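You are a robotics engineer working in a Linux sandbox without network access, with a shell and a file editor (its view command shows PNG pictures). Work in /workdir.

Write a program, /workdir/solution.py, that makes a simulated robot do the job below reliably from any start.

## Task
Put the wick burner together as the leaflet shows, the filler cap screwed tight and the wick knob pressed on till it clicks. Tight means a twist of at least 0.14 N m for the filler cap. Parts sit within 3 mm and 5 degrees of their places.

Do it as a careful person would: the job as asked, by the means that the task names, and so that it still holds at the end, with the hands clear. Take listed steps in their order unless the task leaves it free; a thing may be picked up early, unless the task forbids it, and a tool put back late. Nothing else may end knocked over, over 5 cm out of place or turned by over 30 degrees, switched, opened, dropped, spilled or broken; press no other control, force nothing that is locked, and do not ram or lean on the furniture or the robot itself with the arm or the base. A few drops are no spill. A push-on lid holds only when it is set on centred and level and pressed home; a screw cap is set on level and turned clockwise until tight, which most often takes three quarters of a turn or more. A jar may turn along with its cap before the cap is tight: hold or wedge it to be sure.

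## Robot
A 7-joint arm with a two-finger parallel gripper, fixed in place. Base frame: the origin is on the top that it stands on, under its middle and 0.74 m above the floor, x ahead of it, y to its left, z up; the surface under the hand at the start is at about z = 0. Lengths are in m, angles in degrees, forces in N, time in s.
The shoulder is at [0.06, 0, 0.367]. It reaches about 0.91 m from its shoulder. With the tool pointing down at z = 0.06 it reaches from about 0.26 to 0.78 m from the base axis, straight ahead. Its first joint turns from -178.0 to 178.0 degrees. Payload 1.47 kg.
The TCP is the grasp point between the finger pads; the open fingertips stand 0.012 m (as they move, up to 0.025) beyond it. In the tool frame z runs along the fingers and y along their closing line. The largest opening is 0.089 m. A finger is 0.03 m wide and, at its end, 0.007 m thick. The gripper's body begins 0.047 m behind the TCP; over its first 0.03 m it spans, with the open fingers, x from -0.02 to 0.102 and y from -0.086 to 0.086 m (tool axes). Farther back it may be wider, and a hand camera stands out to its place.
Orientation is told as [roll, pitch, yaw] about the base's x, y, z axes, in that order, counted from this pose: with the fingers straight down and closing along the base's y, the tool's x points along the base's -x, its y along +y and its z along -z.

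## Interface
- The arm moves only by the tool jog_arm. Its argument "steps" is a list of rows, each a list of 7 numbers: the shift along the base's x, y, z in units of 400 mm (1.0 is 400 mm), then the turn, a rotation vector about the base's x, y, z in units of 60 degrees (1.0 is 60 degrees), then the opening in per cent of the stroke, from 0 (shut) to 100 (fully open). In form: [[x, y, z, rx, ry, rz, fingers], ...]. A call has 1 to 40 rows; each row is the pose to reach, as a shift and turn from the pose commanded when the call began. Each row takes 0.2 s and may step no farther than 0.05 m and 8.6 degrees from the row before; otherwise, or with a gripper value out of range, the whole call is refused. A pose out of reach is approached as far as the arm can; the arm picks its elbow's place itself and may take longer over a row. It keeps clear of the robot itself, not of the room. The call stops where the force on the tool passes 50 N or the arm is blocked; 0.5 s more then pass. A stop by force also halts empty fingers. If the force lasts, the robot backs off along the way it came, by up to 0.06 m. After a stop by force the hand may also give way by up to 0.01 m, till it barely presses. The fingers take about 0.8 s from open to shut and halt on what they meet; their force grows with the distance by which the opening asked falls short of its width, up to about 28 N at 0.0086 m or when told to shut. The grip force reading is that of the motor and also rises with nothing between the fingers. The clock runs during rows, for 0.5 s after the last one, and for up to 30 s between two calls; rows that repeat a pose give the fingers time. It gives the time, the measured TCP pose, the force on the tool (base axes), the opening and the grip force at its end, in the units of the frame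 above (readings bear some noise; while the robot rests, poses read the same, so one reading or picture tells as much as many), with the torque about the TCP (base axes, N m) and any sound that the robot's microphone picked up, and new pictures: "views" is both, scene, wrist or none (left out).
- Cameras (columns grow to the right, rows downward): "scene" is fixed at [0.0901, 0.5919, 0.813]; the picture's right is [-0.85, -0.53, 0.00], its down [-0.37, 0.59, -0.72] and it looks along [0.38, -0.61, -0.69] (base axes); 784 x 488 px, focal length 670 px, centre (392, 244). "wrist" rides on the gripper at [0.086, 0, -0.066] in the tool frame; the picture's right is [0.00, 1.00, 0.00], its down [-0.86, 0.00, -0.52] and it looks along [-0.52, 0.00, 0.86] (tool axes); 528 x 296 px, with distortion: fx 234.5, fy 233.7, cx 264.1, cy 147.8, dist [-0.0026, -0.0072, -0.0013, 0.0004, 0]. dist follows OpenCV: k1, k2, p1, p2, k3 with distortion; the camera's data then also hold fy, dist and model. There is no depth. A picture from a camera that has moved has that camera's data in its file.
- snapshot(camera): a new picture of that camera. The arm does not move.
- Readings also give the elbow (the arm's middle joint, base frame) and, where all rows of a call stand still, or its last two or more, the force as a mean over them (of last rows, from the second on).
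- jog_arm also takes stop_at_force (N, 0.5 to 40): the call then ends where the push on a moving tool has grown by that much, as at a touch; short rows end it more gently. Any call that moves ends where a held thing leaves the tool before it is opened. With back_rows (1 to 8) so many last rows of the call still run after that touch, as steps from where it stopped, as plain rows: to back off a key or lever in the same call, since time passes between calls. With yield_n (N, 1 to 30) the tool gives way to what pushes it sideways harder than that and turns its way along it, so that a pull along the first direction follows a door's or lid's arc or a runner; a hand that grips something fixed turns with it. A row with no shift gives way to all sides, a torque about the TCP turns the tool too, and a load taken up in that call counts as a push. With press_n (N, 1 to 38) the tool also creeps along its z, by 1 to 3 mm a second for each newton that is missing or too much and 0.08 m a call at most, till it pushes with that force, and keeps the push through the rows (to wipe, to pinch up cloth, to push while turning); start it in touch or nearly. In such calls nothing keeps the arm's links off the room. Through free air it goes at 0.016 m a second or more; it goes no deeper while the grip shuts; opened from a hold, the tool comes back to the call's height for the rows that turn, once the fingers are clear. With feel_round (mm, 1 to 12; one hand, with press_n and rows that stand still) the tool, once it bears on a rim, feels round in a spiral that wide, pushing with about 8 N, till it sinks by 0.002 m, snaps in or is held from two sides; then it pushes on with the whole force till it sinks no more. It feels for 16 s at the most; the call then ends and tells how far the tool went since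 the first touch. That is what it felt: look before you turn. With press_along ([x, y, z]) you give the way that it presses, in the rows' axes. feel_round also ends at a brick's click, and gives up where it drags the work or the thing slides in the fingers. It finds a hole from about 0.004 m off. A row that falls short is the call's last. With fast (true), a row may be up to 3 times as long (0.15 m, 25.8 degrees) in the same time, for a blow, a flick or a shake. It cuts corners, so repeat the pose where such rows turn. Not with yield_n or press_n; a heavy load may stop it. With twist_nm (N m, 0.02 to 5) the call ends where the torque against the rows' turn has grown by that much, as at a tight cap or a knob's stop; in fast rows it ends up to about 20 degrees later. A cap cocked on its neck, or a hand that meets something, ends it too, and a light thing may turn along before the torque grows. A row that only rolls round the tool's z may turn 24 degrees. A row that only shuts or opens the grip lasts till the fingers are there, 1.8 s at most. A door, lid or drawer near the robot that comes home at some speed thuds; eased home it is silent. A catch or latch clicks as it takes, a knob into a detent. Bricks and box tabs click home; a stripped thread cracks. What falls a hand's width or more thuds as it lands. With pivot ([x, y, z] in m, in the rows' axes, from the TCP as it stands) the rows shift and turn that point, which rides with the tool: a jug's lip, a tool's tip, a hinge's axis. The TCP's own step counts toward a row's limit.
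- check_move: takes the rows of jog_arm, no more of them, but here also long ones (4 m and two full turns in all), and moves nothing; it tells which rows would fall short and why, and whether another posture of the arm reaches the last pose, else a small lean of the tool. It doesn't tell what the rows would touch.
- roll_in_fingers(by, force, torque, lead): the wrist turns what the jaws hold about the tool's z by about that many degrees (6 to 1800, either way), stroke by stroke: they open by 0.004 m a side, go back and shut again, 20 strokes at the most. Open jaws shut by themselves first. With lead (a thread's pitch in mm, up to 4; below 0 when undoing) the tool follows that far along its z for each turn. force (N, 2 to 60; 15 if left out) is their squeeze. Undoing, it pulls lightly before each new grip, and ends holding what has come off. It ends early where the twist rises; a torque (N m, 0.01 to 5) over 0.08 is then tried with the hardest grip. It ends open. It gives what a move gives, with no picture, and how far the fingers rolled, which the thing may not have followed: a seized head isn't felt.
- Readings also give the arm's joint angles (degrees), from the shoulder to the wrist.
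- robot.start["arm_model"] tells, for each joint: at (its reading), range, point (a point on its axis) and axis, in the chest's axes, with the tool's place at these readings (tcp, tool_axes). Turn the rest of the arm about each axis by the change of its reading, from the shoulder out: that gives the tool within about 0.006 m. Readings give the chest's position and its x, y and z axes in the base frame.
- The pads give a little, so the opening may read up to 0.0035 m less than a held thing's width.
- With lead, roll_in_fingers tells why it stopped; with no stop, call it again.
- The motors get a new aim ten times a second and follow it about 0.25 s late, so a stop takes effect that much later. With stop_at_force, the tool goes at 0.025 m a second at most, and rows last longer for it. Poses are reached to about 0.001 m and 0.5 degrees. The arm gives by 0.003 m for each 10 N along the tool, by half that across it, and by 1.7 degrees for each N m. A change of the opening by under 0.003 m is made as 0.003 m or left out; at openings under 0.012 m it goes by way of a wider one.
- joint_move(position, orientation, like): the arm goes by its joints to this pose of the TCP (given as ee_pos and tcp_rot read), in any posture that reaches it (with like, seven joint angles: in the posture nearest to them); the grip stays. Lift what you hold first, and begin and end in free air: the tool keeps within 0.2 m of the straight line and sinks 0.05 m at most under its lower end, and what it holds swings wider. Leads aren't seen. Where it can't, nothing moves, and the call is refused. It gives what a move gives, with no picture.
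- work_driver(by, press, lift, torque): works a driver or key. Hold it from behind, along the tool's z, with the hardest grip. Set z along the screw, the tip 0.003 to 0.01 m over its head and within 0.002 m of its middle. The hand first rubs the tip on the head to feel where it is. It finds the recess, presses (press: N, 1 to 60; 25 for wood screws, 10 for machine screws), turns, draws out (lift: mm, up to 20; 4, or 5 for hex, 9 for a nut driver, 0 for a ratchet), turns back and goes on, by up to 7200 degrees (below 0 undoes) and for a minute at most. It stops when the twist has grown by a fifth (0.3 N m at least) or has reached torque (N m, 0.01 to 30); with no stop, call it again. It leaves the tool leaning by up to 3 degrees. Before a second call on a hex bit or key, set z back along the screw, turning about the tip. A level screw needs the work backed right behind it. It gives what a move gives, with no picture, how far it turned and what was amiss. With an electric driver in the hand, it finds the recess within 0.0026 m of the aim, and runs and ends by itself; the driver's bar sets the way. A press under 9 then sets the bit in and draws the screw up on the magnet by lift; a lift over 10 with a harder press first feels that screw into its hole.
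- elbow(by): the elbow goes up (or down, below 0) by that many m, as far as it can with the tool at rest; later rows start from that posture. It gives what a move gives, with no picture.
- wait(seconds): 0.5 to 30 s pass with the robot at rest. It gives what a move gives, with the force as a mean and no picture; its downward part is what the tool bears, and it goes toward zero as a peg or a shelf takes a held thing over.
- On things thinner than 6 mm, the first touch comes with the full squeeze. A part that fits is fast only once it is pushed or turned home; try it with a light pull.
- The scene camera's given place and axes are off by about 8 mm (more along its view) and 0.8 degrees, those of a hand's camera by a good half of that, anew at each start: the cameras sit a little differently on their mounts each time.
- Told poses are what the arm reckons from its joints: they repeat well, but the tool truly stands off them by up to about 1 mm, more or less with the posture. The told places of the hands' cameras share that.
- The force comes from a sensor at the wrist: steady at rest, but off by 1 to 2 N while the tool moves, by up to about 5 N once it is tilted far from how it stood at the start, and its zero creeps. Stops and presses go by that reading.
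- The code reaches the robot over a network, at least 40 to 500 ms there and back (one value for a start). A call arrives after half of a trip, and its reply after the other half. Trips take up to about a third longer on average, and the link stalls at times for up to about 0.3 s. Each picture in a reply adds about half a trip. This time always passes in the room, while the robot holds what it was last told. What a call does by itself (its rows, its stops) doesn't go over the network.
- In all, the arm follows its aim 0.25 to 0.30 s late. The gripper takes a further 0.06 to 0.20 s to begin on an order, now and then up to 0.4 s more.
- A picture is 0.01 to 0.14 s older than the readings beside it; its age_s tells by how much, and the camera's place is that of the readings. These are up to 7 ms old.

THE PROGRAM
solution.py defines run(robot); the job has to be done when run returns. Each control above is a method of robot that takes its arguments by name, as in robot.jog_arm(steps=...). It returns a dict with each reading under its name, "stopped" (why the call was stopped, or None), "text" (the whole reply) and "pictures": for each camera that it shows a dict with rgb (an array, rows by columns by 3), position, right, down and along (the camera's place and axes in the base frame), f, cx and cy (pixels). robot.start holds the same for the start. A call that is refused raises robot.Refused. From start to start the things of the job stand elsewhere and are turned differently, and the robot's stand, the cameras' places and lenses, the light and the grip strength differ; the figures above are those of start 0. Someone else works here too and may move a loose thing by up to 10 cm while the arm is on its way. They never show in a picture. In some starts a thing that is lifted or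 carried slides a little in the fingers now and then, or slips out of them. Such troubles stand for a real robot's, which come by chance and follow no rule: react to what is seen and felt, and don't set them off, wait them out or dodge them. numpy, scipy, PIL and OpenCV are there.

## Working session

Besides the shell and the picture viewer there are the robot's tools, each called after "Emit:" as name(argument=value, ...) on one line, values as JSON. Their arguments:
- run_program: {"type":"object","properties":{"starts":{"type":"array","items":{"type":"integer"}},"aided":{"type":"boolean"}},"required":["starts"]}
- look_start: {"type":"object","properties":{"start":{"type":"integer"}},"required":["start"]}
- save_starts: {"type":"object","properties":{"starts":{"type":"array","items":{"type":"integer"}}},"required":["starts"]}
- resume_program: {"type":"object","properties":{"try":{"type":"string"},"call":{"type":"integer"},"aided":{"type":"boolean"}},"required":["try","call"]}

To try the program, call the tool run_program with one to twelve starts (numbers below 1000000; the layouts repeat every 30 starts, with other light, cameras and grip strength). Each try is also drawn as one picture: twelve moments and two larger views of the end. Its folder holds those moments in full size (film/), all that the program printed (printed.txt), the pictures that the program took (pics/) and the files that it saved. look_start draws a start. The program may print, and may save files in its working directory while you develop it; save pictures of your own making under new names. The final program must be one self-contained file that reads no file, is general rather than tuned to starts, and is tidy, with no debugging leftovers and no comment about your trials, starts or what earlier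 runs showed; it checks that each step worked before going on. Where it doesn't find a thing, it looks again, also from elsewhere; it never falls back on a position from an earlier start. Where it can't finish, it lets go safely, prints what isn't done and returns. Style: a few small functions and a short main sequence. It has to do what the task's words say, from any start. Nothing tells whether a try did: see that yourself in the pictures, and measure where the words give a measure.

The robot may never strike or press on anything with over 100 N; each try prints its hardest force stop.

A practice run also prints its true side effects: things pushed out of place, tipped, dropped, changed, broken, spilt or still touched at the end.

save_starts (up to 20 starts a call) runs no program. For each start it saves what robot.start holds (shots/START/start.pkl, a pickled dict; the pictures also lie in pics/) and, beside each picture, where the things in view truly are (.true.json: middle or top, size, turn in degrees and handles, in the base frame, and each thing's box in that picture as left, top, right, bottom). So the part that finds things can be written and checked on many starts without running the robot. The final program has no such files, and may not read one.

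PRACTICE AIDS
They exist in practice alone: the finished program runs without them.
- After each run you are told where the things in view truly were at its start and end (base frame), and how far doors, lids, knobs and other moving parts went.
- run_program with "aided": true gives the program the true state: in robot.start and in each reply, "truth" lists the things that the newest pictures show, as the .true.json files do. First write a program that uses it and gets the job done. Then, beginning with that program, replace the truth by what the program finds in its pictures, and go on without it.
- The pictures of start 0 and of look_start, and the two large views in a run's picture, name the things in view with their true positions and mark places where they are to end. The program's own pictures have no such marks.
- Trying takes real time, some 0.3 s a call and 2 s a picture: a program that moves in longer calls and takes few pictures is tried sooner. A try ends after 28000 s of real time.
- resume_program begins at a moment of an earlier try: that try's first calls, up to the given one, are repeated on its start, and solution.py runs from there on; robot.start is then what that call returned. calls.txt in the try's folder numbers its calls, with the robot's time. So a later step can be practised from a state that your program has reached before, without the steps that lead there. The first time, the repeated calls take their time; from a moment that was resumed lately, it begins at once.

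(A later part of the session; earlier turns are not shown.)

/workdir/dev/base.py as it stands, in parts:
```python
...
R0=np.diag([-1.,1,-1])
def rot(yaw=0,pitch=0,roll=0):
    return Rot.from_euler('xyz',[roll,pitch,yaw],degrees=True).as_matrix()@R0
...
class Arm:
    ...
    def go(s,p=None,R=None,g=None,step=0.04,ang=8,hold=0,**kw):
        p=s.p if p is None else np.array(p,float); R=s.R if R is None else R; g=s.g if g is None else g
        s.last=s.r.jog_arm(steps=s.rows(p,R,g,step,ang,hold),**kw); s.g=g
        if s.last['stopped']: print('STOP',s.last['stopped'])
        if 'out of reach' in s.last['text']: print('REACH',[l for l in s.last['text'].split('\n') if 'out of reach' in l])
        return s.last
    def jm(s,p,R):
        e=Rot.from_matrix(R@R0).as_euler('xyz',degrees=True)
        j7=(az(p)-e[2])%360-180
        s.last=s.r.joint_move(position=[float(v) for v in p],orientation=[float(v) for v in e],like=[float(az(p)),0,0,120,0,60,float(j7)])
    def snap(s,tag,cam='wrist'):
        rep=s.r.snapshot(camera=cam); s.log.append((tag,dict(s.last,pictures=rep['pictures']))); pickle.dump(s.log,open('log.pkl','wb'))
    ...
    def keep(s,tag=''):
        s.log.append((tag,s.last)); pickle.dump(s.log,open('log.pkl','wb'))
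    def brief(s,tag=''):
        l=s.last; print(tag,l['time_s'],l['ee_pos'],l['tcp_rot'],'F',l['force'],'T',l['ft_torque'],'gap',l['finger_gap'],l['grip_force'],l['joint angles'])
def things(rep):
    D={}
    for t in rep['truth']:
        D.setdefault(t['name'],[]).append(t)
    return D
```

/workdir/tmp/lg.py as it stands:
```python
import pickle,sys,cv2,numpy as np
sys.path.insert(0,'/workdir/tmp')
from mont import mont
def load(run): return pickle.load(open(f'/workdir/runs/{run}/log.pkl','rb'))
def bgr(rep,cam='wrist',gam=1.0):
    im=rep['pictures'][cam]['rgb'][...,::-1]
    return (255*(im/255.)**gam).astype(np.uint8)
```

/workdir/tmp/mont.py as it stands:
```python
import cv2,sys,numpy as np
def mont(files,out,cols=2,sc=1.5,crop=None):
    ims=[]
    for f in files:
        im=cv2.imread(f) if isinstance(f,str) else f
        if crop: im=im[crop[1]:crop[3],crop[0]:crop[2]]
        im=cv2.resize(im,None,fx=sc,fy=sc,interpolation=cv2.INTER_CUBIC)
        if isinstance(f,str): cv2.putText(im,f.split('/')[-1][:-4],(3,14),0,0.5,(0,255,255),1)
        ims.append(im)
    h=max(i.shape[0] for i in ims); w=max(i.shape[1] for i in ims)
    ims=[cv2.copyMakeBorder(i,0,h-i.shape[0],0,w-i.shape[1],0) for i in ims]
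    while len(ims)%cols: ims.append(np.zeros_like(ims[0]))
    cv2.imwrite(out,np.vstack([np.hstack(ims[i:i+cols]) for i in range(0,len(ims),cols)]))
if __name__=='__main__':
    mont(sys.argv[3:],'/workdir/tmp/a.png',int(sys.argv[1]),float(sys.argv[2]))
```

View /workdir/tmp/a.png

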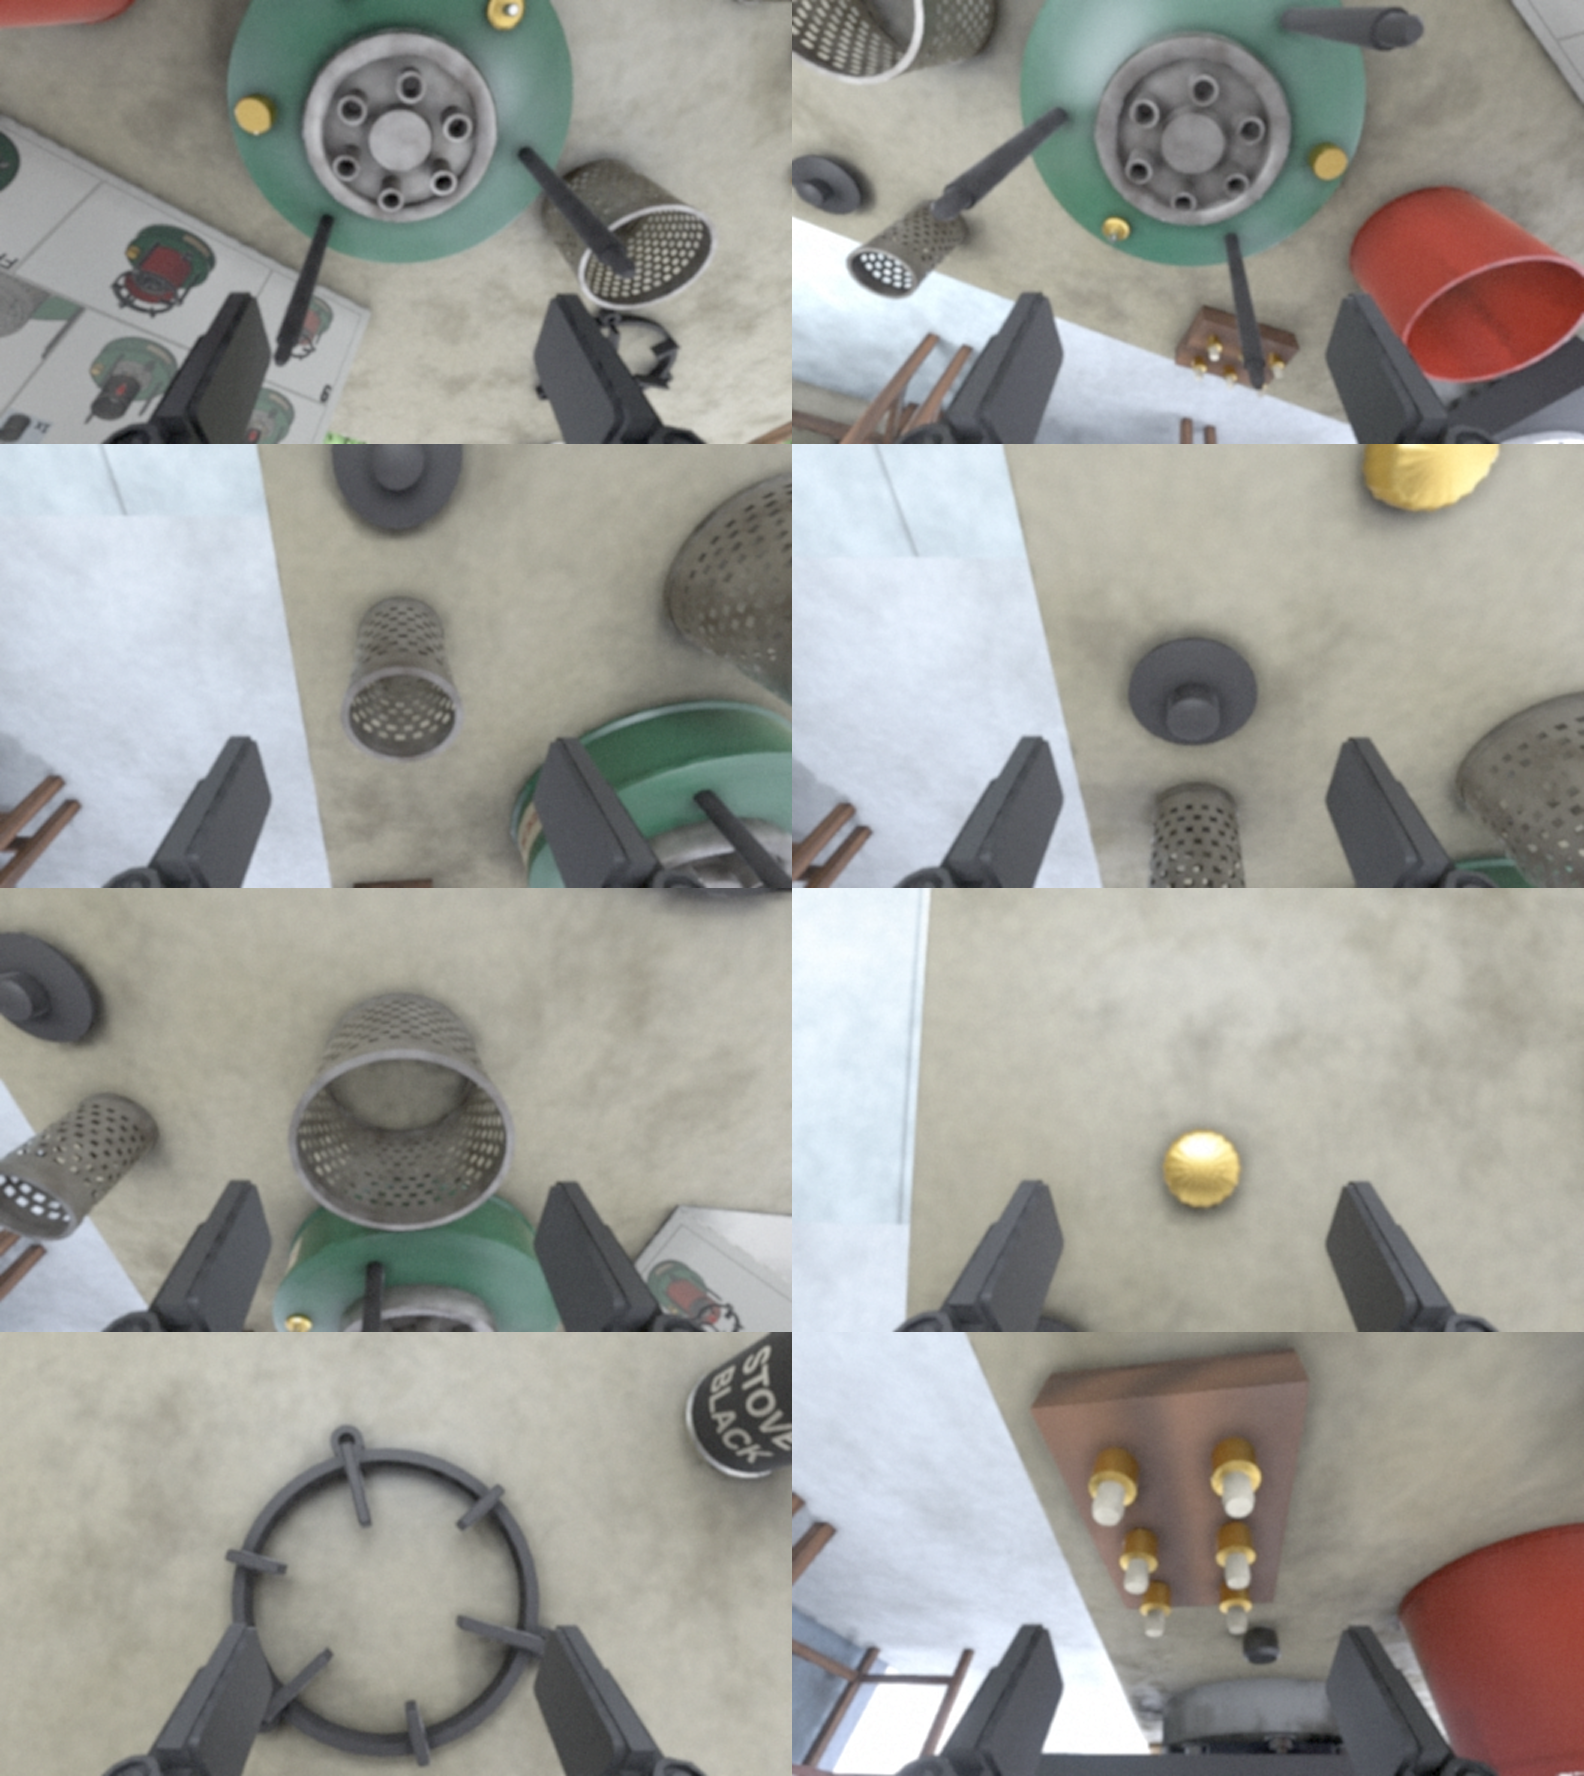

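```bash
cd /workdir
cat > tmp/fitlib.py <<'EOF'
import numpy as np,cv2
from scipy.spatial.transform import Rotation as Rot
from scipy.optimize import least_squares
from scipy import ndimage as ndi
def campose(pic,cal):
    A=np.array([pic['right'],pic['down'],pic['along']]).T
    u,_,v=np.linalg.svd(A); A=u@v
    return np.array(pic['position'])+A@cal[:3], A@Rot.from_rotvec(cal[3:6]).as_matrix()
def project(pic,cal,P):
    o,A=campose(pic,cal); q=(np.asarray(P)-o)@A
    x,y=q[...,0]/q[...,2],q[...,1]/q[...,2]; k1,k2,p1,p2,k3=pic.get('dist',np.zeros(5)); r=x*x+y*y
    s=1+k1*r+k2*r*r
    fs=1+(cal[6] if len(cal)>6 else 0)
    return np.stack([pic['cx']+fs*pic['f']*(x*s+2*p1*x*y+p2*(r+2*x*x)),pic['cy']+fs*pic.get('fy',pic['f'])*(y*s+p1*(r+2*y*y)+2*p2*x*y)],-1)
def circ(c,r,n=40,a0=0,a1=360):
    a=np.radians(np.linspace(a0,a1,n,endpoint=False)); return np.array(c)+r*np.c_[np.cos(a),np.sin(a),0*a]
def ortho(pic,cal,c,z,half,res,gam=0.7):
    g=np.arange(-half,half,res); X,Y=np.meshgrid(g,-g)
    uv=project(pic,cal,np.stack([c[0]+X,c[1]+Y,0*X+z],-1)).astype(np.float32)
    return cv2.remap((255*(pic['rgb'][...,::-1]/255.)**gam).astype(np.uint8),uv[...,0],uv[...,1],cv2.INTER_CUBIC)
def draw(pic,cal,curves,sc=4,box=None,gam=0.7):
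    im=cv2.resize((255*(pic['rgb'][...,::-1]/255.)**gam).astype(np.uint8),None,fx=sc,fy=sc,interpolation=cv2.INTER_CUBIC)
    for P in curves:
        for u in (project(pic,cal,P)+0.5)*sc-0.5:
            if np.all(np.abs(u)<1e4): cv2.circle(im,(int(round(u[0])),int(round(u[1]))),1,(0,0,255),-1)
    if box is not None: im=im[max(0,box[1]*sc):box[3]*sc,max(0,box[0]*sc):box[2]*sc]
    return im
EOF
python3 - <<'EOF'
import sys; sys.path.insert(0,'/workdir/tmp')
from lg import *; from fitlib import *
L=load('005_start0')
pics=[r['pictures']['wrist'] for t,r in L if t=='tank']
mont([ortho(p,np.zeros(6),[0.501,-0.11],0.09,0.11,0.0005) for p in pics],'/workdir/tmp/a.png',3,1)
EOF
```

```text
(no output)
```

View /workdir/tmp/a.png

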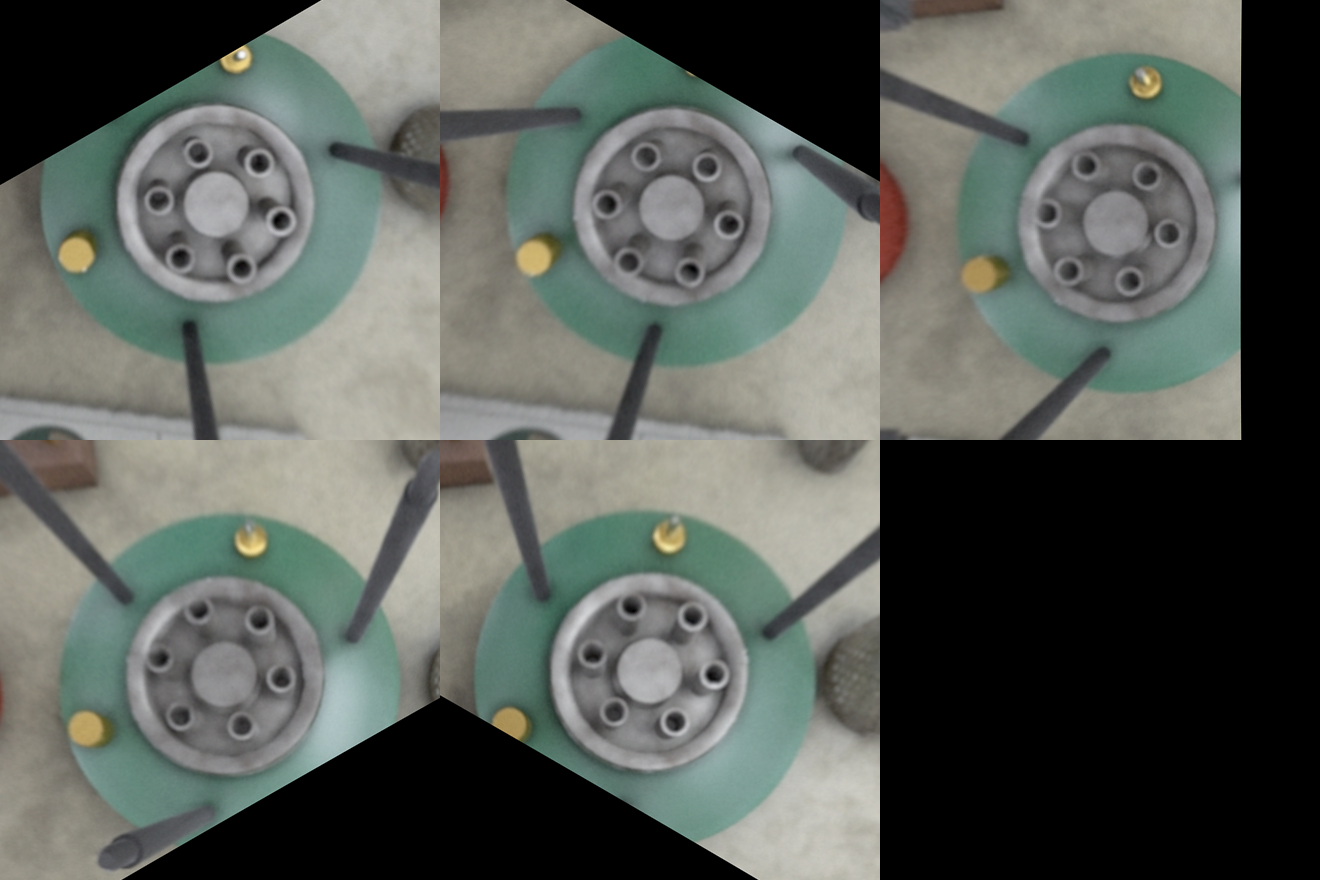

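```bash
cd /workdir && cat > dev/e3.py <<'EOF'
def tilt(R,axis,deg): return Rot.from_rotvec(np.array(axis,float)*deg,degrees=True).as_matrix()@R
def run(robot):
    a=Arm(robot); T=things(robot.start)
    P=lambda n,i=0: np.array(T[n][i]['centre'])*[1,1,0]
    c=P('stove tank')
    a.go(a.p+[0,0,0.03])
    a.jm(c+[0,0,0.3],rot(-90)); a.brief()
    def view(yaw,t,dist,tz,tag='tank',tgt=None):
        R=rot(yaw); R=R@Rot.from_euler('y',t,degrees=True).as_matrix()
        al=R@np.array([-0.515,0,0.857]); cam=(c+[0,0,tz] if tgt is None else tgt)-al*dist
        p=cam-R@np.array([0.086,0,-0.066])
        a.go([p[0],p[1],0.3],R); a.go(p,R,views='wrist',hold=3); a.keep(tag); a.brief(tag); a.go([p[0],p[1],0.3],R)
    view(-90,-30,0.25,0.09); view(-100,-45,0.27,0.1)
    view(-130,-25,0.27,0.1); view(-100,30,0.2,0.08); view(-170,30,0.21,0.08); view(-220,30,0.21,0.08);  view(-260,30,0.21,0.08)
    view(-99,-20,0.13,0.07,'spindle',c+[0.012,0.078,0.07])
    view(-99,0,0.13,0.07,'spindle',c+[0.012,0.078,0.07])
    # knob from near
    a.go([0.3,0.06,0.25],rot(-90))
    for t in (0,25):
        R=tilt(rot(-90),[0,1,0],30)@Rot.from_euler('y',t,degrees=True).as_matrix()
        a.go([0.3,0.04,0.2],R); a.go([0.235,0.025,0.06],R,views='wrist',hold=3); a.keep('knob'); a.brief('knob'); a.go([0.3,0.04,0.2],R)
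    S=robot.start['pictures']['scene']
    def show(tag):
        p0=a.p; Rb=a.R
        a.go([p0[0],p0[1],0.3]); a.snap(tag+' held')
        a.go([0.45,0.1,0.35],rot(-90))
        q=S['position']+S['along']*0.13
        for k,z in enumerate((np.array([-0.2,0.9,0.35]),np.array([-0.8,0.1,-0.1]))):
            z=z/np.linalg.norm(z); y=np.cross(z,S['along']) if k==0 else S['down']-z*(z@S['down']); y/=np.linalg.norm(y); R=np.c_[np.cross(y,z),y,z]
            e=Rot.from_matrix(R@R0).as_euler('xyz',degrees=True)
            try:
                a.last=robot.joint_move(position=[float(v) for v in q],orientation=[float(v) for v in e]); a.go(hold=2); a.snap(tag,'scene'); a.brief(tag)
            except robot.Refused as ex: print(ex)
        a.jm([0.45,0.1,0.35],rot(-90)); a.go([p0[0],p0[1],0.3],Rb); a.go(p0+[0,0,0.03],Rb); a.go(p0+[0,0,0.002],Rb,step=0.01)
    p=P('stove wick',0)
    a.go(p+[0,0,0.2],rot(-174),g=30); a.go(p+[0,0,0.046],hold=2); a.go(p+[0,0,0.046],hold=1); a.go(g=0,hold=4); a.brief('wick'); a.snap('wick grip')
    show('wick'); a.go(g=30,hold=2); a.go(p+[0,0,0.25])
    p=P('flame spreader')
    a.go(p+[0,0,0.2],rot(-174),g=50); a.go(p+[0,0,0.034],hold=2); a.go(p+[0,0,0.034],hold=1); a.go(g=0,hold=4); a.brief('spreader'); a.snap('spreader grip')
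    show('spreader'); a.go(g=50,hold=2); a.go(p+[0,0,0.25])
EOF
cat dev/base.py dev/e3.py > solution.py
```

```text
(no output)
```

Emit:
run_program(starts=[0], aided=true)

```text
start 0: the program ran to its end; ended at 119 s after 68 calls; force stops 0; side effects: none; picture: runs/006_start0/film.png
truly, at the start (base frame, m): stove tank middle [0.501, -0.11, 0.086], turned 171.0 degrees; stove wick middle [0.367, 0.105, 0.025], turned -174.0 degrees; stove wick middle [0.331, 0.101, 0.025], turned -174.0 degrees; stove wick middle [0.295, 0.097, 0.025], turned -174.0 degrees; stove wick middle [0.371, 0.069, 0.025], turned -174.0 degrees; stove wick middle [0.335, 0.065, 0.025], turned -174.0 degrees; stove wick middle [0.299, 0.061, 0.025], turned -174.0 degrees; narrow burner sleeve middle [0.647, 0.085, 0.036], turned -175.0 degrees; flame spreader middle [0.733, 0.088, 0.012], turned -157.0 degrees; wide burner sleeve middle [0.687, -0.095, 0.039], turned -179.0 degrees; wind shield middle [0.258, -0.111, 0.049], turned 175.0 degrees; pan support middle [0.851, -0.244, 0.013], turned 164.0 degrees; filler cap middle [0.822, 0.021, 0.009], turned -162.0 degrees; wick knob middle [0.205, 0.031, 0.011], turned -149.0 degrees; wick holder middle [0.333, 0.083, 0.011], turned -174.0 degrees
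truly, at the end (base frame, m): stove tank middle [0.501, -0.11, 0.086], turned 171.0 degrees; stove wick middle [0.366, 0.104, 0.025], turned -174.0 degrees; stove wick middle [0.331, 0.1, 0.025], turned -174.0 degrees; stove wick middle [0.295, 0.096, 0.025], turned -174.0 degrees; stove wick middle [0.371, 0.069, 0.025], turned -174.0 degrees; stove wick middle [0.335, 0.065, 0.025], turned -174.0 degrees; stove wick middle [0.299, 0.061, 0.025], turned -174.0 degrees; narrow burner sleeve middle [0.647, 0.085, 0.036], turned -175.0 degrees; flame spreader middle [0.733, 0.088, 0.012], turned -157.0 degrees; wide burner sleeve middle [0.687, -0.095, 0.039], turned -179.0 degrees; wind shield middle [0.258, -0.111, 0.049], turned 175.0 degrees; pan support middle [0.851, -0.244, 0.013], turned 164.0 degrees; filler cap middle [0.822, 0.021, 0.009], turned -162.0 degrees; wick knob middle [0.205, 0.031, 0.011], turned -149.0 degrees
 3.5 [0.5012, -0.1103, 0.2998] [0.1, -0.2, -90.0] F [0.2, 0.1, 0.6] T [-0.01, 0.01, 0.0] gap 0.0887 0.1 [-9.2, -1.2, -4.7, 123.0, -0.3, 58.1, -103.8]
tank 6.9 [0.5006, 0.0015, 0.1964] [-0.2, -29.8, -90.0] F [0.1, 0.0, 0.2] T [0.02, 0.01, 0.0] gap 0.0887 0.0 [-1.5, 11.8, 14.3, 127.8, -39.7, 55.6, -49.9]
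tank 11.6 [0.5283, 0.0425, 0.1789] [-0.2, -45.0, -99.8] F [0.3, -0.4, -0.2] T [0.02, 0.04, -0.03] gap 0.0887 0.1 [8.3, 31.0, 15.8, 106.5, -44.9, 79.1, -32.7]
tank 16.4 [0.5765, -0.021, 0.227] [0.0, -25.2, -130.2] F [0.2, -0.1, 0.2] T [0.01, 0.02, -0.01] gap 0.0887 0.0 [-3.4, 29.2, 10.7, 94.1, -22.6, 77.4, -34.1]
tank 21.6 [0.4939, -0.1486, 0.1798] [-0.1, 29.9, -100.2] F [0.2, 0.0, 0.2] T [-0.03, 0.03, 0.01] gap 0.0887 0.0 [-33.9, 18.4, 3.6, 121.0, 32.7, 56.6, -132.4]
tank 27.4 [0.4643, -0.1165, 0.1901] [0.0, 29.8, -170.0] F [0.4, 0.1, 0.3] T [-0.01, 0.06, 0.01] gap 0.0887 0.1 [-25.4, -2.4, 12.7, 151.4, 75.7, 11.9, -95.1]
tank 32.8 [0.4716, -0.0853, 0.1899] [0.1, 30.0, 140.4] F [0.4, 0.0, 0.4] T [0.02, 0.07, -0.01] gap 0.0887 0.1 [-89.2, -21.1, 91.8, 158.0, 25.6, -0.4, 20.7]
tank 37.6 [0.4943, -0.0724, 0.1896] [-0.3, 29.9, 100.2] F [0.2, -0.3, 0.1] T [0.06, 0.03, 0.0] gap 0.0887 0.1 [-95.0, -50.4, 98.8, 138.5, 35.7, 35.3, 58.6]
spindle 46.2 [0.5122, -0.0338, 0.119] [-0.1, -19.8, -99.2] F [0.2, -0.1, 0.2] T [0.03, 0.05, -0.01] gap 0.0887 0.1 [-47.2, 34.6, 52.7, 124.2, -59.6, 57.0, -34.9]
spindle 51.4 [0.5094, -0.0513, 0.115] [0.1, -0.1, -99.1] F [-0.1, -0.1, 0.1] T [0.01, -0.01, 0.01] gap 0.0887 0.0 [-55.6, 28.9, 47.5, 130.4, -38.4, 35.3, -60.0]
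knob 60.0 [0.234, 0.0262, 0.0604] [-30.1, 0.0, -90.0] F [0.1, -0.1, 0.0] T [0.0, 0.02, 0.01] gap 0.0887 0.0 [-22.4, 13.8, 24.9, 160.5, -6.7, 37.3, -80.1]
knob 65.0 [0.2347, 0.0244, 0.0604] [-32.6, 21.2, -103.3] F [-0.2, -0.1, -0.1] T [0.01, -0.02, -0.02] gap 0.0887 0.0 [-32.2, 16.9, 19.3, 158.9, 20.1, 40.7, -114.5]
wick 75.0 [0.3673, 0.1046, 0.0471] [0.0, 0.1, -173.6] F [-1.2, -1.7, 10.6] T [-0.01, 0.13, 0.04] gap 0.0136 28.2 [-17.5, 22.3, 25.1, 152.6, -53.7, 11.5, 52.6]
it found no way there; nothing moved
it found no way there; nothing moved
spreader 100.1 [0.7349, 0.0885, 0.0383] [-0.1, 0.2, -174.0] F [0.5, 0.8, 5.0] T [-0.08, -0.01, 0.03] gap 0.0201 27.9 [2.5, 66.1, 8.3, 63.1, -9.6, 51.2, 5.9]
it found no way there; nothing moved
it found no way there; nothing moved
```

```bash
cd /workdir && python3 - <<'EOF'
import sys; sys.path.insert(0,'/workdir/tmp')
from lg import *
L=load('006_start0')
print([t for t,_ in L])
ims=[bgr(r,gam=0.7) for t,r in L]
mont([ims[i] for i in (0,1,4,7,8,9,10,12,14)],'/workdir/tmp/a.png',3,2,crop=(130,0,400,296))
EOF
```

```text
['tank', 'tank', 'tank', 'tank', 'tank', 'tank', 'tank', 'spindle', 'spindle', 'knob', 'knob', 'wick grip', 'wick held', 'spreader grip', 'spreader held']
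```

View /workdir/tmp/a.png

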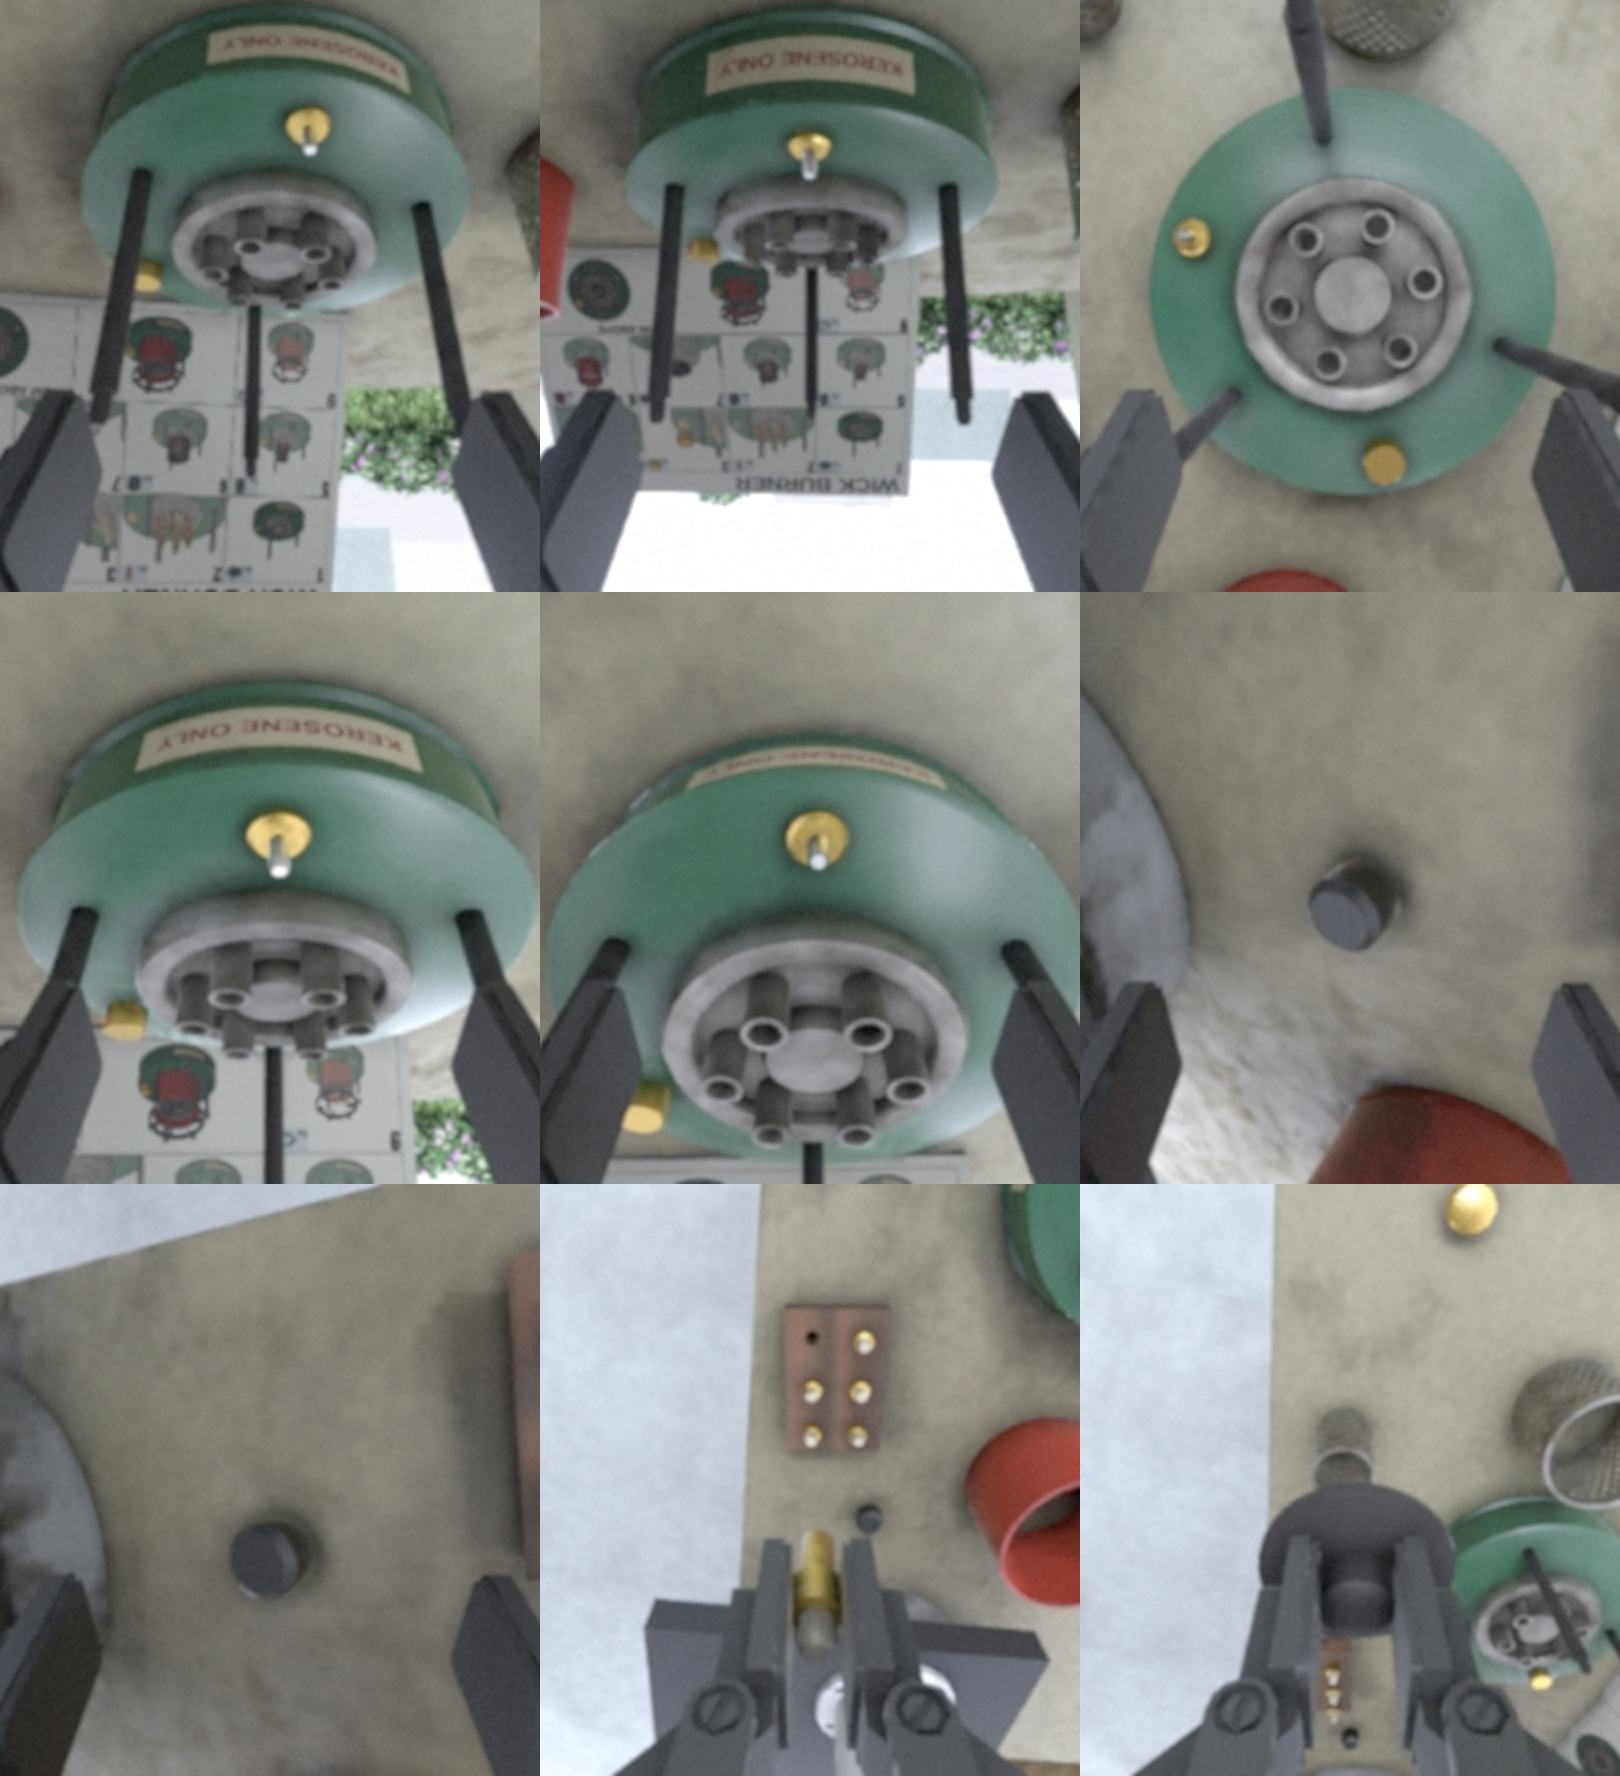

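```bash
cd /workdir && cat > tmp/ba1.py <<'EOF'
import sys; sys.path.insert(0,'/workdir/tmp')
from lg import *; from fitlib import *
A=[r['pictures']['wrist'] for t,r in load('005_start0') if t=='tank']
B=[r['pictures']['wrist'] for t,r in load('006_start0')]
obs=[]
O={0:((0,0),[(199,153),(259,162),(281,220),(242,268),(180,259),(158,200)],(216,204),(76,254)),
1:((440,0),[(647,156),(707,166),(729,225),(690,272),(628,262),(607,204)],(671,207),(534,257)),
2:((880,0),[(1085,165),(1146,176),(1168,233),(1129,281),(1068,271),(1047,213)],(1115,223),(979,275)),
3:((0,440),[(199,610),(260,620),(281,678),(241,726),(180,716),(159,658)],(224,673),(85,729)),
4:((440,440),[(631,607),(692,617),(714,674),(675,722),(614,712),(593,653)],(649,671),(510,725))}
for i,(o,tb,boss,neck) in O.items():
    f=lambda q: project(A[i],np.zeros(6),np.array([0.501-0.11+(q[0]-o[0])*0.0005,-0.11+0.11-(q[1]-o[1])*0.0005,0.09]))
    for k,q in enumerate(tb): obs.append((A[i],('tube',30-60*k),f(q)))
    obs+= [(A[i],('boss',),f(boss)),(A[i],('neck',),f(neck))]
g=lambda q,ox,oy: np.array([(q[0]-ox+0.5)/2-0.5+130,(q[1]-oy+0.5)/2-0.5])
for a,q in ((30,(764,1032)),(-30,(868,1032)),(90,(722,1087)),(-90,(907,1088)),(150,(770,1135)),(-150,(857,1135))): obs.append((B[8],('tube',a),g(q,540,592)))
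obs+=[(B[8],('spin',),g((818,860),540,592)),(B[8],('bush',),g((817,839),540,592)),(B[8],('boss',),g((815,1060),540,592))]
for a,q in ((30,(231,998)),(-30,(323,998)),(90,(193,1027)),(-90,(357,1028))): obs.append((B[7],('tube',a),g(q,0,592)))
obs+=[(B[7],('spin',),g((280,871),0,592)),(B[7],('bush',),g((279,836),0,592))]
obs+=[(B[0],('spin',),g((310,150),0,0)),(B[1],('spin',),g((809,175),540,0)),(B[4],('spin',),g((1184,237),1080,0))]
obs+=[(B[0],('post',180),g((251,474),0,0)),(B[1],('post',60),g((657,420),540,0)),(B[1],('post',-60),g((964,422),540,0)),(B[0],('post',60),g((99,421),0,0)),(B[4],('neck',),g((1384,464),1080,0))]
names=['phi','rt','zt','zb','rn','an','zn','rs','zs','zbu','rp']
x0=np.r_[np.zeros(6),0.501,-0.11,81,0.033,0.09,0.08,0.08,120,0.075,0.08,0.08,0.065,0.078]
def pt(key,x):
    c=x[6:8]; d=dict(zip(names,x[8:]))
    pol=lambda r,a,z: np.array([c[0]+r*np.cos(np.radians(a+d['phi'])),c[1]+r*np.sin(np.radians(a+d['phi'])),z])
    return {'tube':lambda:pol(d['rt'],key[1],d['zt']),'boss':lambda:pol(0,0,d['zb']),'neck':lambda:pol(d['rn'],d['an'],d['zn']),'spin':lambda:pol(d['rs'],0,d['zs']),'bush':lambda:pol(d['rs'],0,d['zbu']),'post':lambda:pol(d['rp'],key[1],0.172)}[key[0]]()
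res=lambda x: np.concatenate([project(p,x[:6],pt(k,x))-u for p,k,u in obs])
s=least_squares(res,x0,x_scale='jac',loss='soft_l1',f_scale=0.5)
print(s.x[:8].round(4),dict(zip(names,s.x[8:].round(4))),np.sqrt(np.mean(res(s.x)**2)))
print(res(s.x).reshape(-1,2)[-17:].round(1).tolist())
EOF
python3 tmp/ba1.py
```

```text
[-1.500e-03 -4.000e-04 -4.600e-03 -9.500e-03 -2.300e-03 -4.900e-03
  5.010e-01 -1.095e-01] {'phi': np.float64(80.7858), 'rt': np.float64(0.0333), 'zt': np.float64(0.081), 'zb': np.float64(0.0692), 'rn': np.float64(0.0864), 'an': np.float64(119.9773), 'zn': np.float64(0.0655), 'rs': np.float64(0.0857), 'zs': np.float64(0.0697), 'zbu': np.float64(0.0562), 'rp': np.float64(0.0823)} 0.4298186669127038
[[0.2, 0.1], [0.4, 0.1], [-0.0, -0.1], [-0.7, -0.2], [-0.1, 0.2], [0.1, 0.7], [0.3, 1.0], [-0.6, -0.3], [-0.2, -0.1], [-0.1, 0.2], [0.6, 0.0], [-0.0, -2.1], [-0.1, 0.5], [0.0, -0.1], [-0.3, 0.5], [-0.3, 0.1], [-0.0, -1.0]]
```

```bash
cd /workdir
python3 - <<'EOF'
import json
for i in range(30):
    t=json.load(open(f'/workdir/shots/{i}/pics/000_scene.true.json'))['things']
    D={x['name']:x['centre'][:2] for x in t}
    print(i,'knob',D.get('wick knob'),'shield',D['wind shield'],'holder',D.get('wick holder'),'tank',D['stove tank'])
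EOF
cat > dev/e4.py <<'EOF'
def lean(beta,t):
    return Rot.from_euler('z',beta,degrees=True).as_matrix()@Rot.from_euler('y',t,degrees=True).as_matrix()@R0
def run(robot):
    a=Arm(robot)
    a.go(a.p+[0,0,0.05])
    for k in ([0.146,-0.036],[0.158,0.028],[0.077,-0.151],[0.205,0.031]):
        k=np.array(k+[0.])
        print('knob',k)
        for db in (-75,-50,-25,-12,12,25,50,75,100):
            b=np.degrees(np.arctan2(k[1],k[0]))+db
            d=np.array([np.cos(np.radians(b)),np.sin(np.radians(b)),0]); u=k/np.linalg.norm(k)
            hov=k+u*0.1+d*0.1+[0,0,0.33]
            try: a.jm(hov,lean(b,0))
            except robot.Refused as e: print('   ',db,e); continue
            out=[]
            for t in (25,35,45,55,65,75):
                R=lean(b,t); p=k+[0,0,0.008]-R[:,2]*0.02+R[:,0]*0.009
                rows=[]
                for q in (hov-[0,0,0.1],p-R[:,2]*0.08,p):
                    rows.append([float(v) for v in [*((q-a.p)/0.4),*(Rot.from_matrix(R@a.R.T).as_rotvec(degrees=True)/60),50]])
                tx=robot.check_move(steps=rows)['text']
                if 'every row' in tx: out.append('%d:OK'%t)
                else:
                    import re
                    m=re.findall(r'row (\d): ([^;]*); short by ([\d.]+)',tx)[0]
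                    out.append('%d:r%s %s %s%s'%(t,m[0],m[1].replace("the arm would meet the robot's ",'')[:7],m[2],'' if 'no clear posture' in tx else '*'))
            print('   ',db,round(b),' | '.join(out))
EOF
cat dev/base.py dev/e4.py > solution.py
```

```text
0 knob [0.205, 0.031] shield [0.258, -0.111] holder [0.333, 0.083] tank [0.501, -0.11]
1 knob [0.233, -0.064] shield [0.285, -0.168] holder [0.293, 0.036] tank [0.513, -0.093]
2 knob [0.208, -0.084] shield [0.305, -0.114] holder [0.298, 0.082] tank [0.494, -0.067]
3 knob [0.197, 0.072] shield [0.275, -0.198] holder [0.293, 0.031] tank [0.5, -0.033]
4 knob [0.197, 0.038] shield [0.297, -0.169] holder [0.312, -0.005] tank [0.505, -0.038]
5 knob None shield [0.272, -0.199] holder [0.283, 0.009] tank [0.506, -0.112]
6 knob [0.101, -0.157] shield [0.131, -0.283] holder [0.221, -0.183] tank [0.287, -0.402]
7 knob [0.179, -0.107] shield [0.286, -0.158] holder [0.297, 0.014] tank [0.507, -0.041]
8 knob [0.151, -0.092] shield [0.303, -0.154] holder None tank [0.51, -0.084]
9 knob [0.153, -0.032] shield [0.267, -0.157] holder [0.301, -0.001] tank [0.496, -0.108]
10 knob [0.157, -0.081] shield [0.295, -0.157] holder [0.285, 0.047] tank [0.493, -0.059]
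11 knob [0.266, -0.048] shield [0.298, -0.197] holder [0.308, 0.06] tank [0.507, -0.087]
12 knob [0.498, 0.077] shield [0.275, -0.104] holder None tank [0.532, -0.161]
13 knob [0.233, 0.443] shield [0.243, 0.166] holder None tank [0.456, 0.26]
14 knob [0.26, -0.006] shield [0.25, -0.122] holder [0.304, 0.088] tank [0.503, -0.087]
15 knob [0.157, 0.028] shield [0.256, -0.156] holder [0.282, 0.066] tank [0.516, -0.029]
16 knob [0.272, -0.069] shield [0.267, -0.186] holder [0.306, 0.041] tank [0.501, -0.061]
17 knob [0.149, -0.036] shield [0.265, -0.136] holder [0.301, 0.048] tank [0.494, -0.041]
18 knob [0.173, -0.11] shield [0.282, -0.117] holder [0.288, 0.027] tank [0.503, -0.095]
19 knob [0.186, 0.034] shield [0.277, -0.164] holder [0.296, -0.003] tank [0.501, -0.05]
20 knob [0.159, 0.021] shield [0.291, -0.12] holder [0.292, 0.026] tank [0.502, -0.063]
21 knob [0.202, 0.007] shield [0.269, -0.103] holder [0.334, 0.096] tank [0.513, -0.089]
22 knob [0.173, 0.024] shield [0.282, 0.093] holder [0.189, 0.225] tank [0.375, 0.323]
23 knob [0.17, 0.028] shield [0.303, -0.153] holder [0.312, -0.005] tank [0.506, -0.071]
24 knob [0.117, -0.144] shield [0.091, -0.3] holder None tank [0.298, -0.421]
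25 knob [0.19, 0.1] shield [0.304, -0.148] holder [0.297, -0.01] tank [0.51, -0.058]
26 knob [0.193, -0.005] shield [0.284, -0.122] holder [0.294, 0.066] tank [0.505, -0.047]
27 knob [0.276, 0.205] shield [0.27, -0.048] holder [0.285, 0.115] tank [0.494, 0.059]
28 knob [0.254, 0.074] shield [0.264, -0.15] holder [0.4, 0.091] tank [0.502, -0.097]
29 knob [0.078, -0.15] shield [0.125, -0.287] holder [0.223, -0.187] tank [0.3, -0.393]
```

Emit:
run_program(starts=[17])

```text
start 17: the program ran to its end; ended at 128 s after 229 calls; force stops 0; side effects: none; picture: runs/007_start17/film.png
truly, at the start (base frame, m): stove tank middle [0.494, -0.041, 0.086], turned 177.0 degrees; stove wick middle [0.336, 0.069, 0.025], turned -175.0 degrees; stove wick middle [0.3, 0.066, 0.025], turned -175.0 degrees; stove wick middle [0.264, 0.063, 0.025], turned -175.0 degrees; stove wick middle [0.339, 0.033, 0.025], turned -175.0 degrees; stove wick middle [0.303, 0.03, 0.025], turned -175.0 degrees; stove wick middle [0.267, 0.027, 0.025], turned -175.0 degrees; narrow burner sleeve middle [0.668, -0.024, 0.036], turned 168.0 degrees; flame spreader middle [0.722, 0.081, 0.012], turned 174.0 degrees; wide burner sleeve middle [0.67, -0.126, 0.039], turned -177.0 degrees; wind shield middle [0.265, -0.136, 0.049], turned 158.0 degrees; pan support middle [0.88, -0.158, 0.013], turned -149.0 degrees; filler cap middle [0.792, 0.033, 0.009], turned 153.0 degrees; wick knob middle [0.149, -0.036, 0.011], turned -177.0 degrees; leaflet middle [0.438, -0.402, 0.133], turned -171.0 degrees; wick holder middle [0.301, 0.048, 0.011], turned -175.0 degrees
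truly, at the end (base frame, m): stove tank middle [0.494, -0.041, 0.086], turned 177.0 degrees; stove wick middle [0.336, 0.069, 0.025], turned -175.0 degrees; stove wick middle [0.3, 0.066, 0.025], turned -175.0 degrees; stove wick middle [0.264, 0.063, 0.025], turned -175.0 degrees; stove wick middle [0.339, 0.033, 0.025], turned -175.0 degrees; stove wick middle [0.303, 0.03, 0.025], turned -175.0 degrees; stove wick middle [0.267, 0.027, 0.025], turned -175.0 degrees; narrow burner sleeve middle [0.668, -0.024, 0.036], turned 168.0 degrees; flame spreader middle [0.722, 0.081, 0.012], turned 174.0 degrees; wide burner sleeve middle [0.67, -0.126, 0.039], turned -177.0 degrees; wind shield middle [0.265, -0.136, 0.049], turned 158.0 degrees; pan support middle [0.88, -0.158, 0.013], turned -149.0 degrees; filler cap middle [0.792, 0.033, 0.009], turned 153.0 degrees; wick knob middle [0.149, -0.036, 0.011], turned -177.0 degrees; wick holder middle [0.301, 0.048, 0.011], turned -175.0 degrees
86 25:r2 body 0.079 | 35:r2 body 0.084 | 45:r2 body 0.077 | 55:r2 body 0.075 | 65:r2 body 0.074 | 75:r2 body 0.085
knob [0.158 0.028 0.   ]
    -75 -65 25:r2 body 0.036 | 35:r2 body 0.019 | 45:r2 body 0.016 | 55:r2 body 0.008 | 65:r3 body 0.074 | 75:r3 body 0.006
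    -50 -40 25:r2 body 0.005 | 35:r3 body 0.059 | 45:r3 body 0.008 | 55:OK | 65:OK | 75:OK
    -25 -15 25:r3 body 0.076 | 35:r3 body 0.029 | 45:OK | 55:OK | 65:OK | 75:OK
    -12 -2 25:r3 body 0.079 | 35:r3 body 0.028 | 45:OK | 55:OK | 65:OK | 75:OK
    12 it found no way there; nothing moved
    25 35 25:r3 body 0.079 | 35:r3 body 0.027 | 45:OK | 55:OK | 65:OK | 75:OK
    50 60 25:r2 body 0.017 | 35:r2 body 0.014 | 45:r2 body 0.006 | 55:r3 body 0.073 | 65:r3 body 0.046* | 75:OK
    75 85 25:r2 body 0.027 | 35:r2 body 0.037 | 45:r2 body 0.046 | 55:r2 body 0.051 | 65:r2 body 0.06 | 75:r2 body 0.068
    100 110 25:r2 body 0.047 | 35:r2 body 0.041 | 45:r2 body 0.048 | 55:r2 body 0.061 | 65:r2 body 0.076 | 75:r2 body 0.108
knob [ 0.077 -0.151  0.   ]
    -75 -138 25:r2 body 0.009 | 35:r3 body 0.075 | 45:r3 body 0.055 | 55:r3 body 0.008 | 65:OK | 75:OK
    -50 -113 25:r3 body 0.01 | 35:OK | 45:OK | 55:OK | 65:OK | 75:OK
    -25 -88 25:OK | 35:OK | 45:OK | 55:OK | 65:OK | 75:OK
    -12 -75 25:r3 body 0.077* | 35:r1 joint 1 0.026* | 45:r1 joint 1 0.041* | 55:r1 joint 1 0.05* | 65:r1 joint 1 0.057* | 75:r1 joint 1 0.062*
    12 -51 25:r3 body 0.081 | 35:r3 body 0.055 | 45:OK | 55:OK | 65:OK | 75:OK
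    25 -38 25:r2 body 0.012 | 35:r2 body 0.003 | 45:r3 body 0.064 | 55:OK | 65:OK | 75:OK
    50 -13 25:r2 body 0.025 | 35:r2 body 0.024 | 45:r2 body 0.018 | 55:r3 body 0.074 | 65:r3 body 0.011 | 75:OK
    75 12 25:r2 body 0.027 | 35:r2 body 0.036 | 45:r2 body 0.036 | 55:r2 body 0.034 | 65:r2 body 0.015 | 75:OK
    100 it found no way there; nothing moved
knob [0.205 0.031 0.   ]
    -75 -66 25:r3 body 0.015 | 35:OK | 45:OK | 55:OK | 65:OK | 75:OK
    -50 -41 25:OK | 35:OK | 45:OK | 55:OK | 65:OK | 75:OK
    -25 -16 25:OK | 35:OK | 45:OK | 55:OK | 65:OK | 75:OK
    -12 -3 25:OK | 35:OK | 45:OK | 55:OK | 65:OK | 75:OK
    12 21 25:OK | 35:OK | 45:OK | 55:OK | 65:OK | 75:OK
    25 34 25:OK | 35:OK | 45:OK | 55:OK | 65:OK | 75:OK
    50 59 25:OK | 35:OK | 45:OK | 55:OK | 65:OK | 75:OK
    75 84 25:r3 body 0.041 | 35:r3 body 0.05 | 45:r3 body 0.06 | 55:r3 body 0.08 | 65:r2 body 0.008* | 75:OK
    100 109 25:r2 body 0.005 | 35:r2 body 0.015 | 45:r2 body 0.025 | 55:r2 body 0.036 | 65:r2 body 0.053 | 75:r2 body 0.073
```

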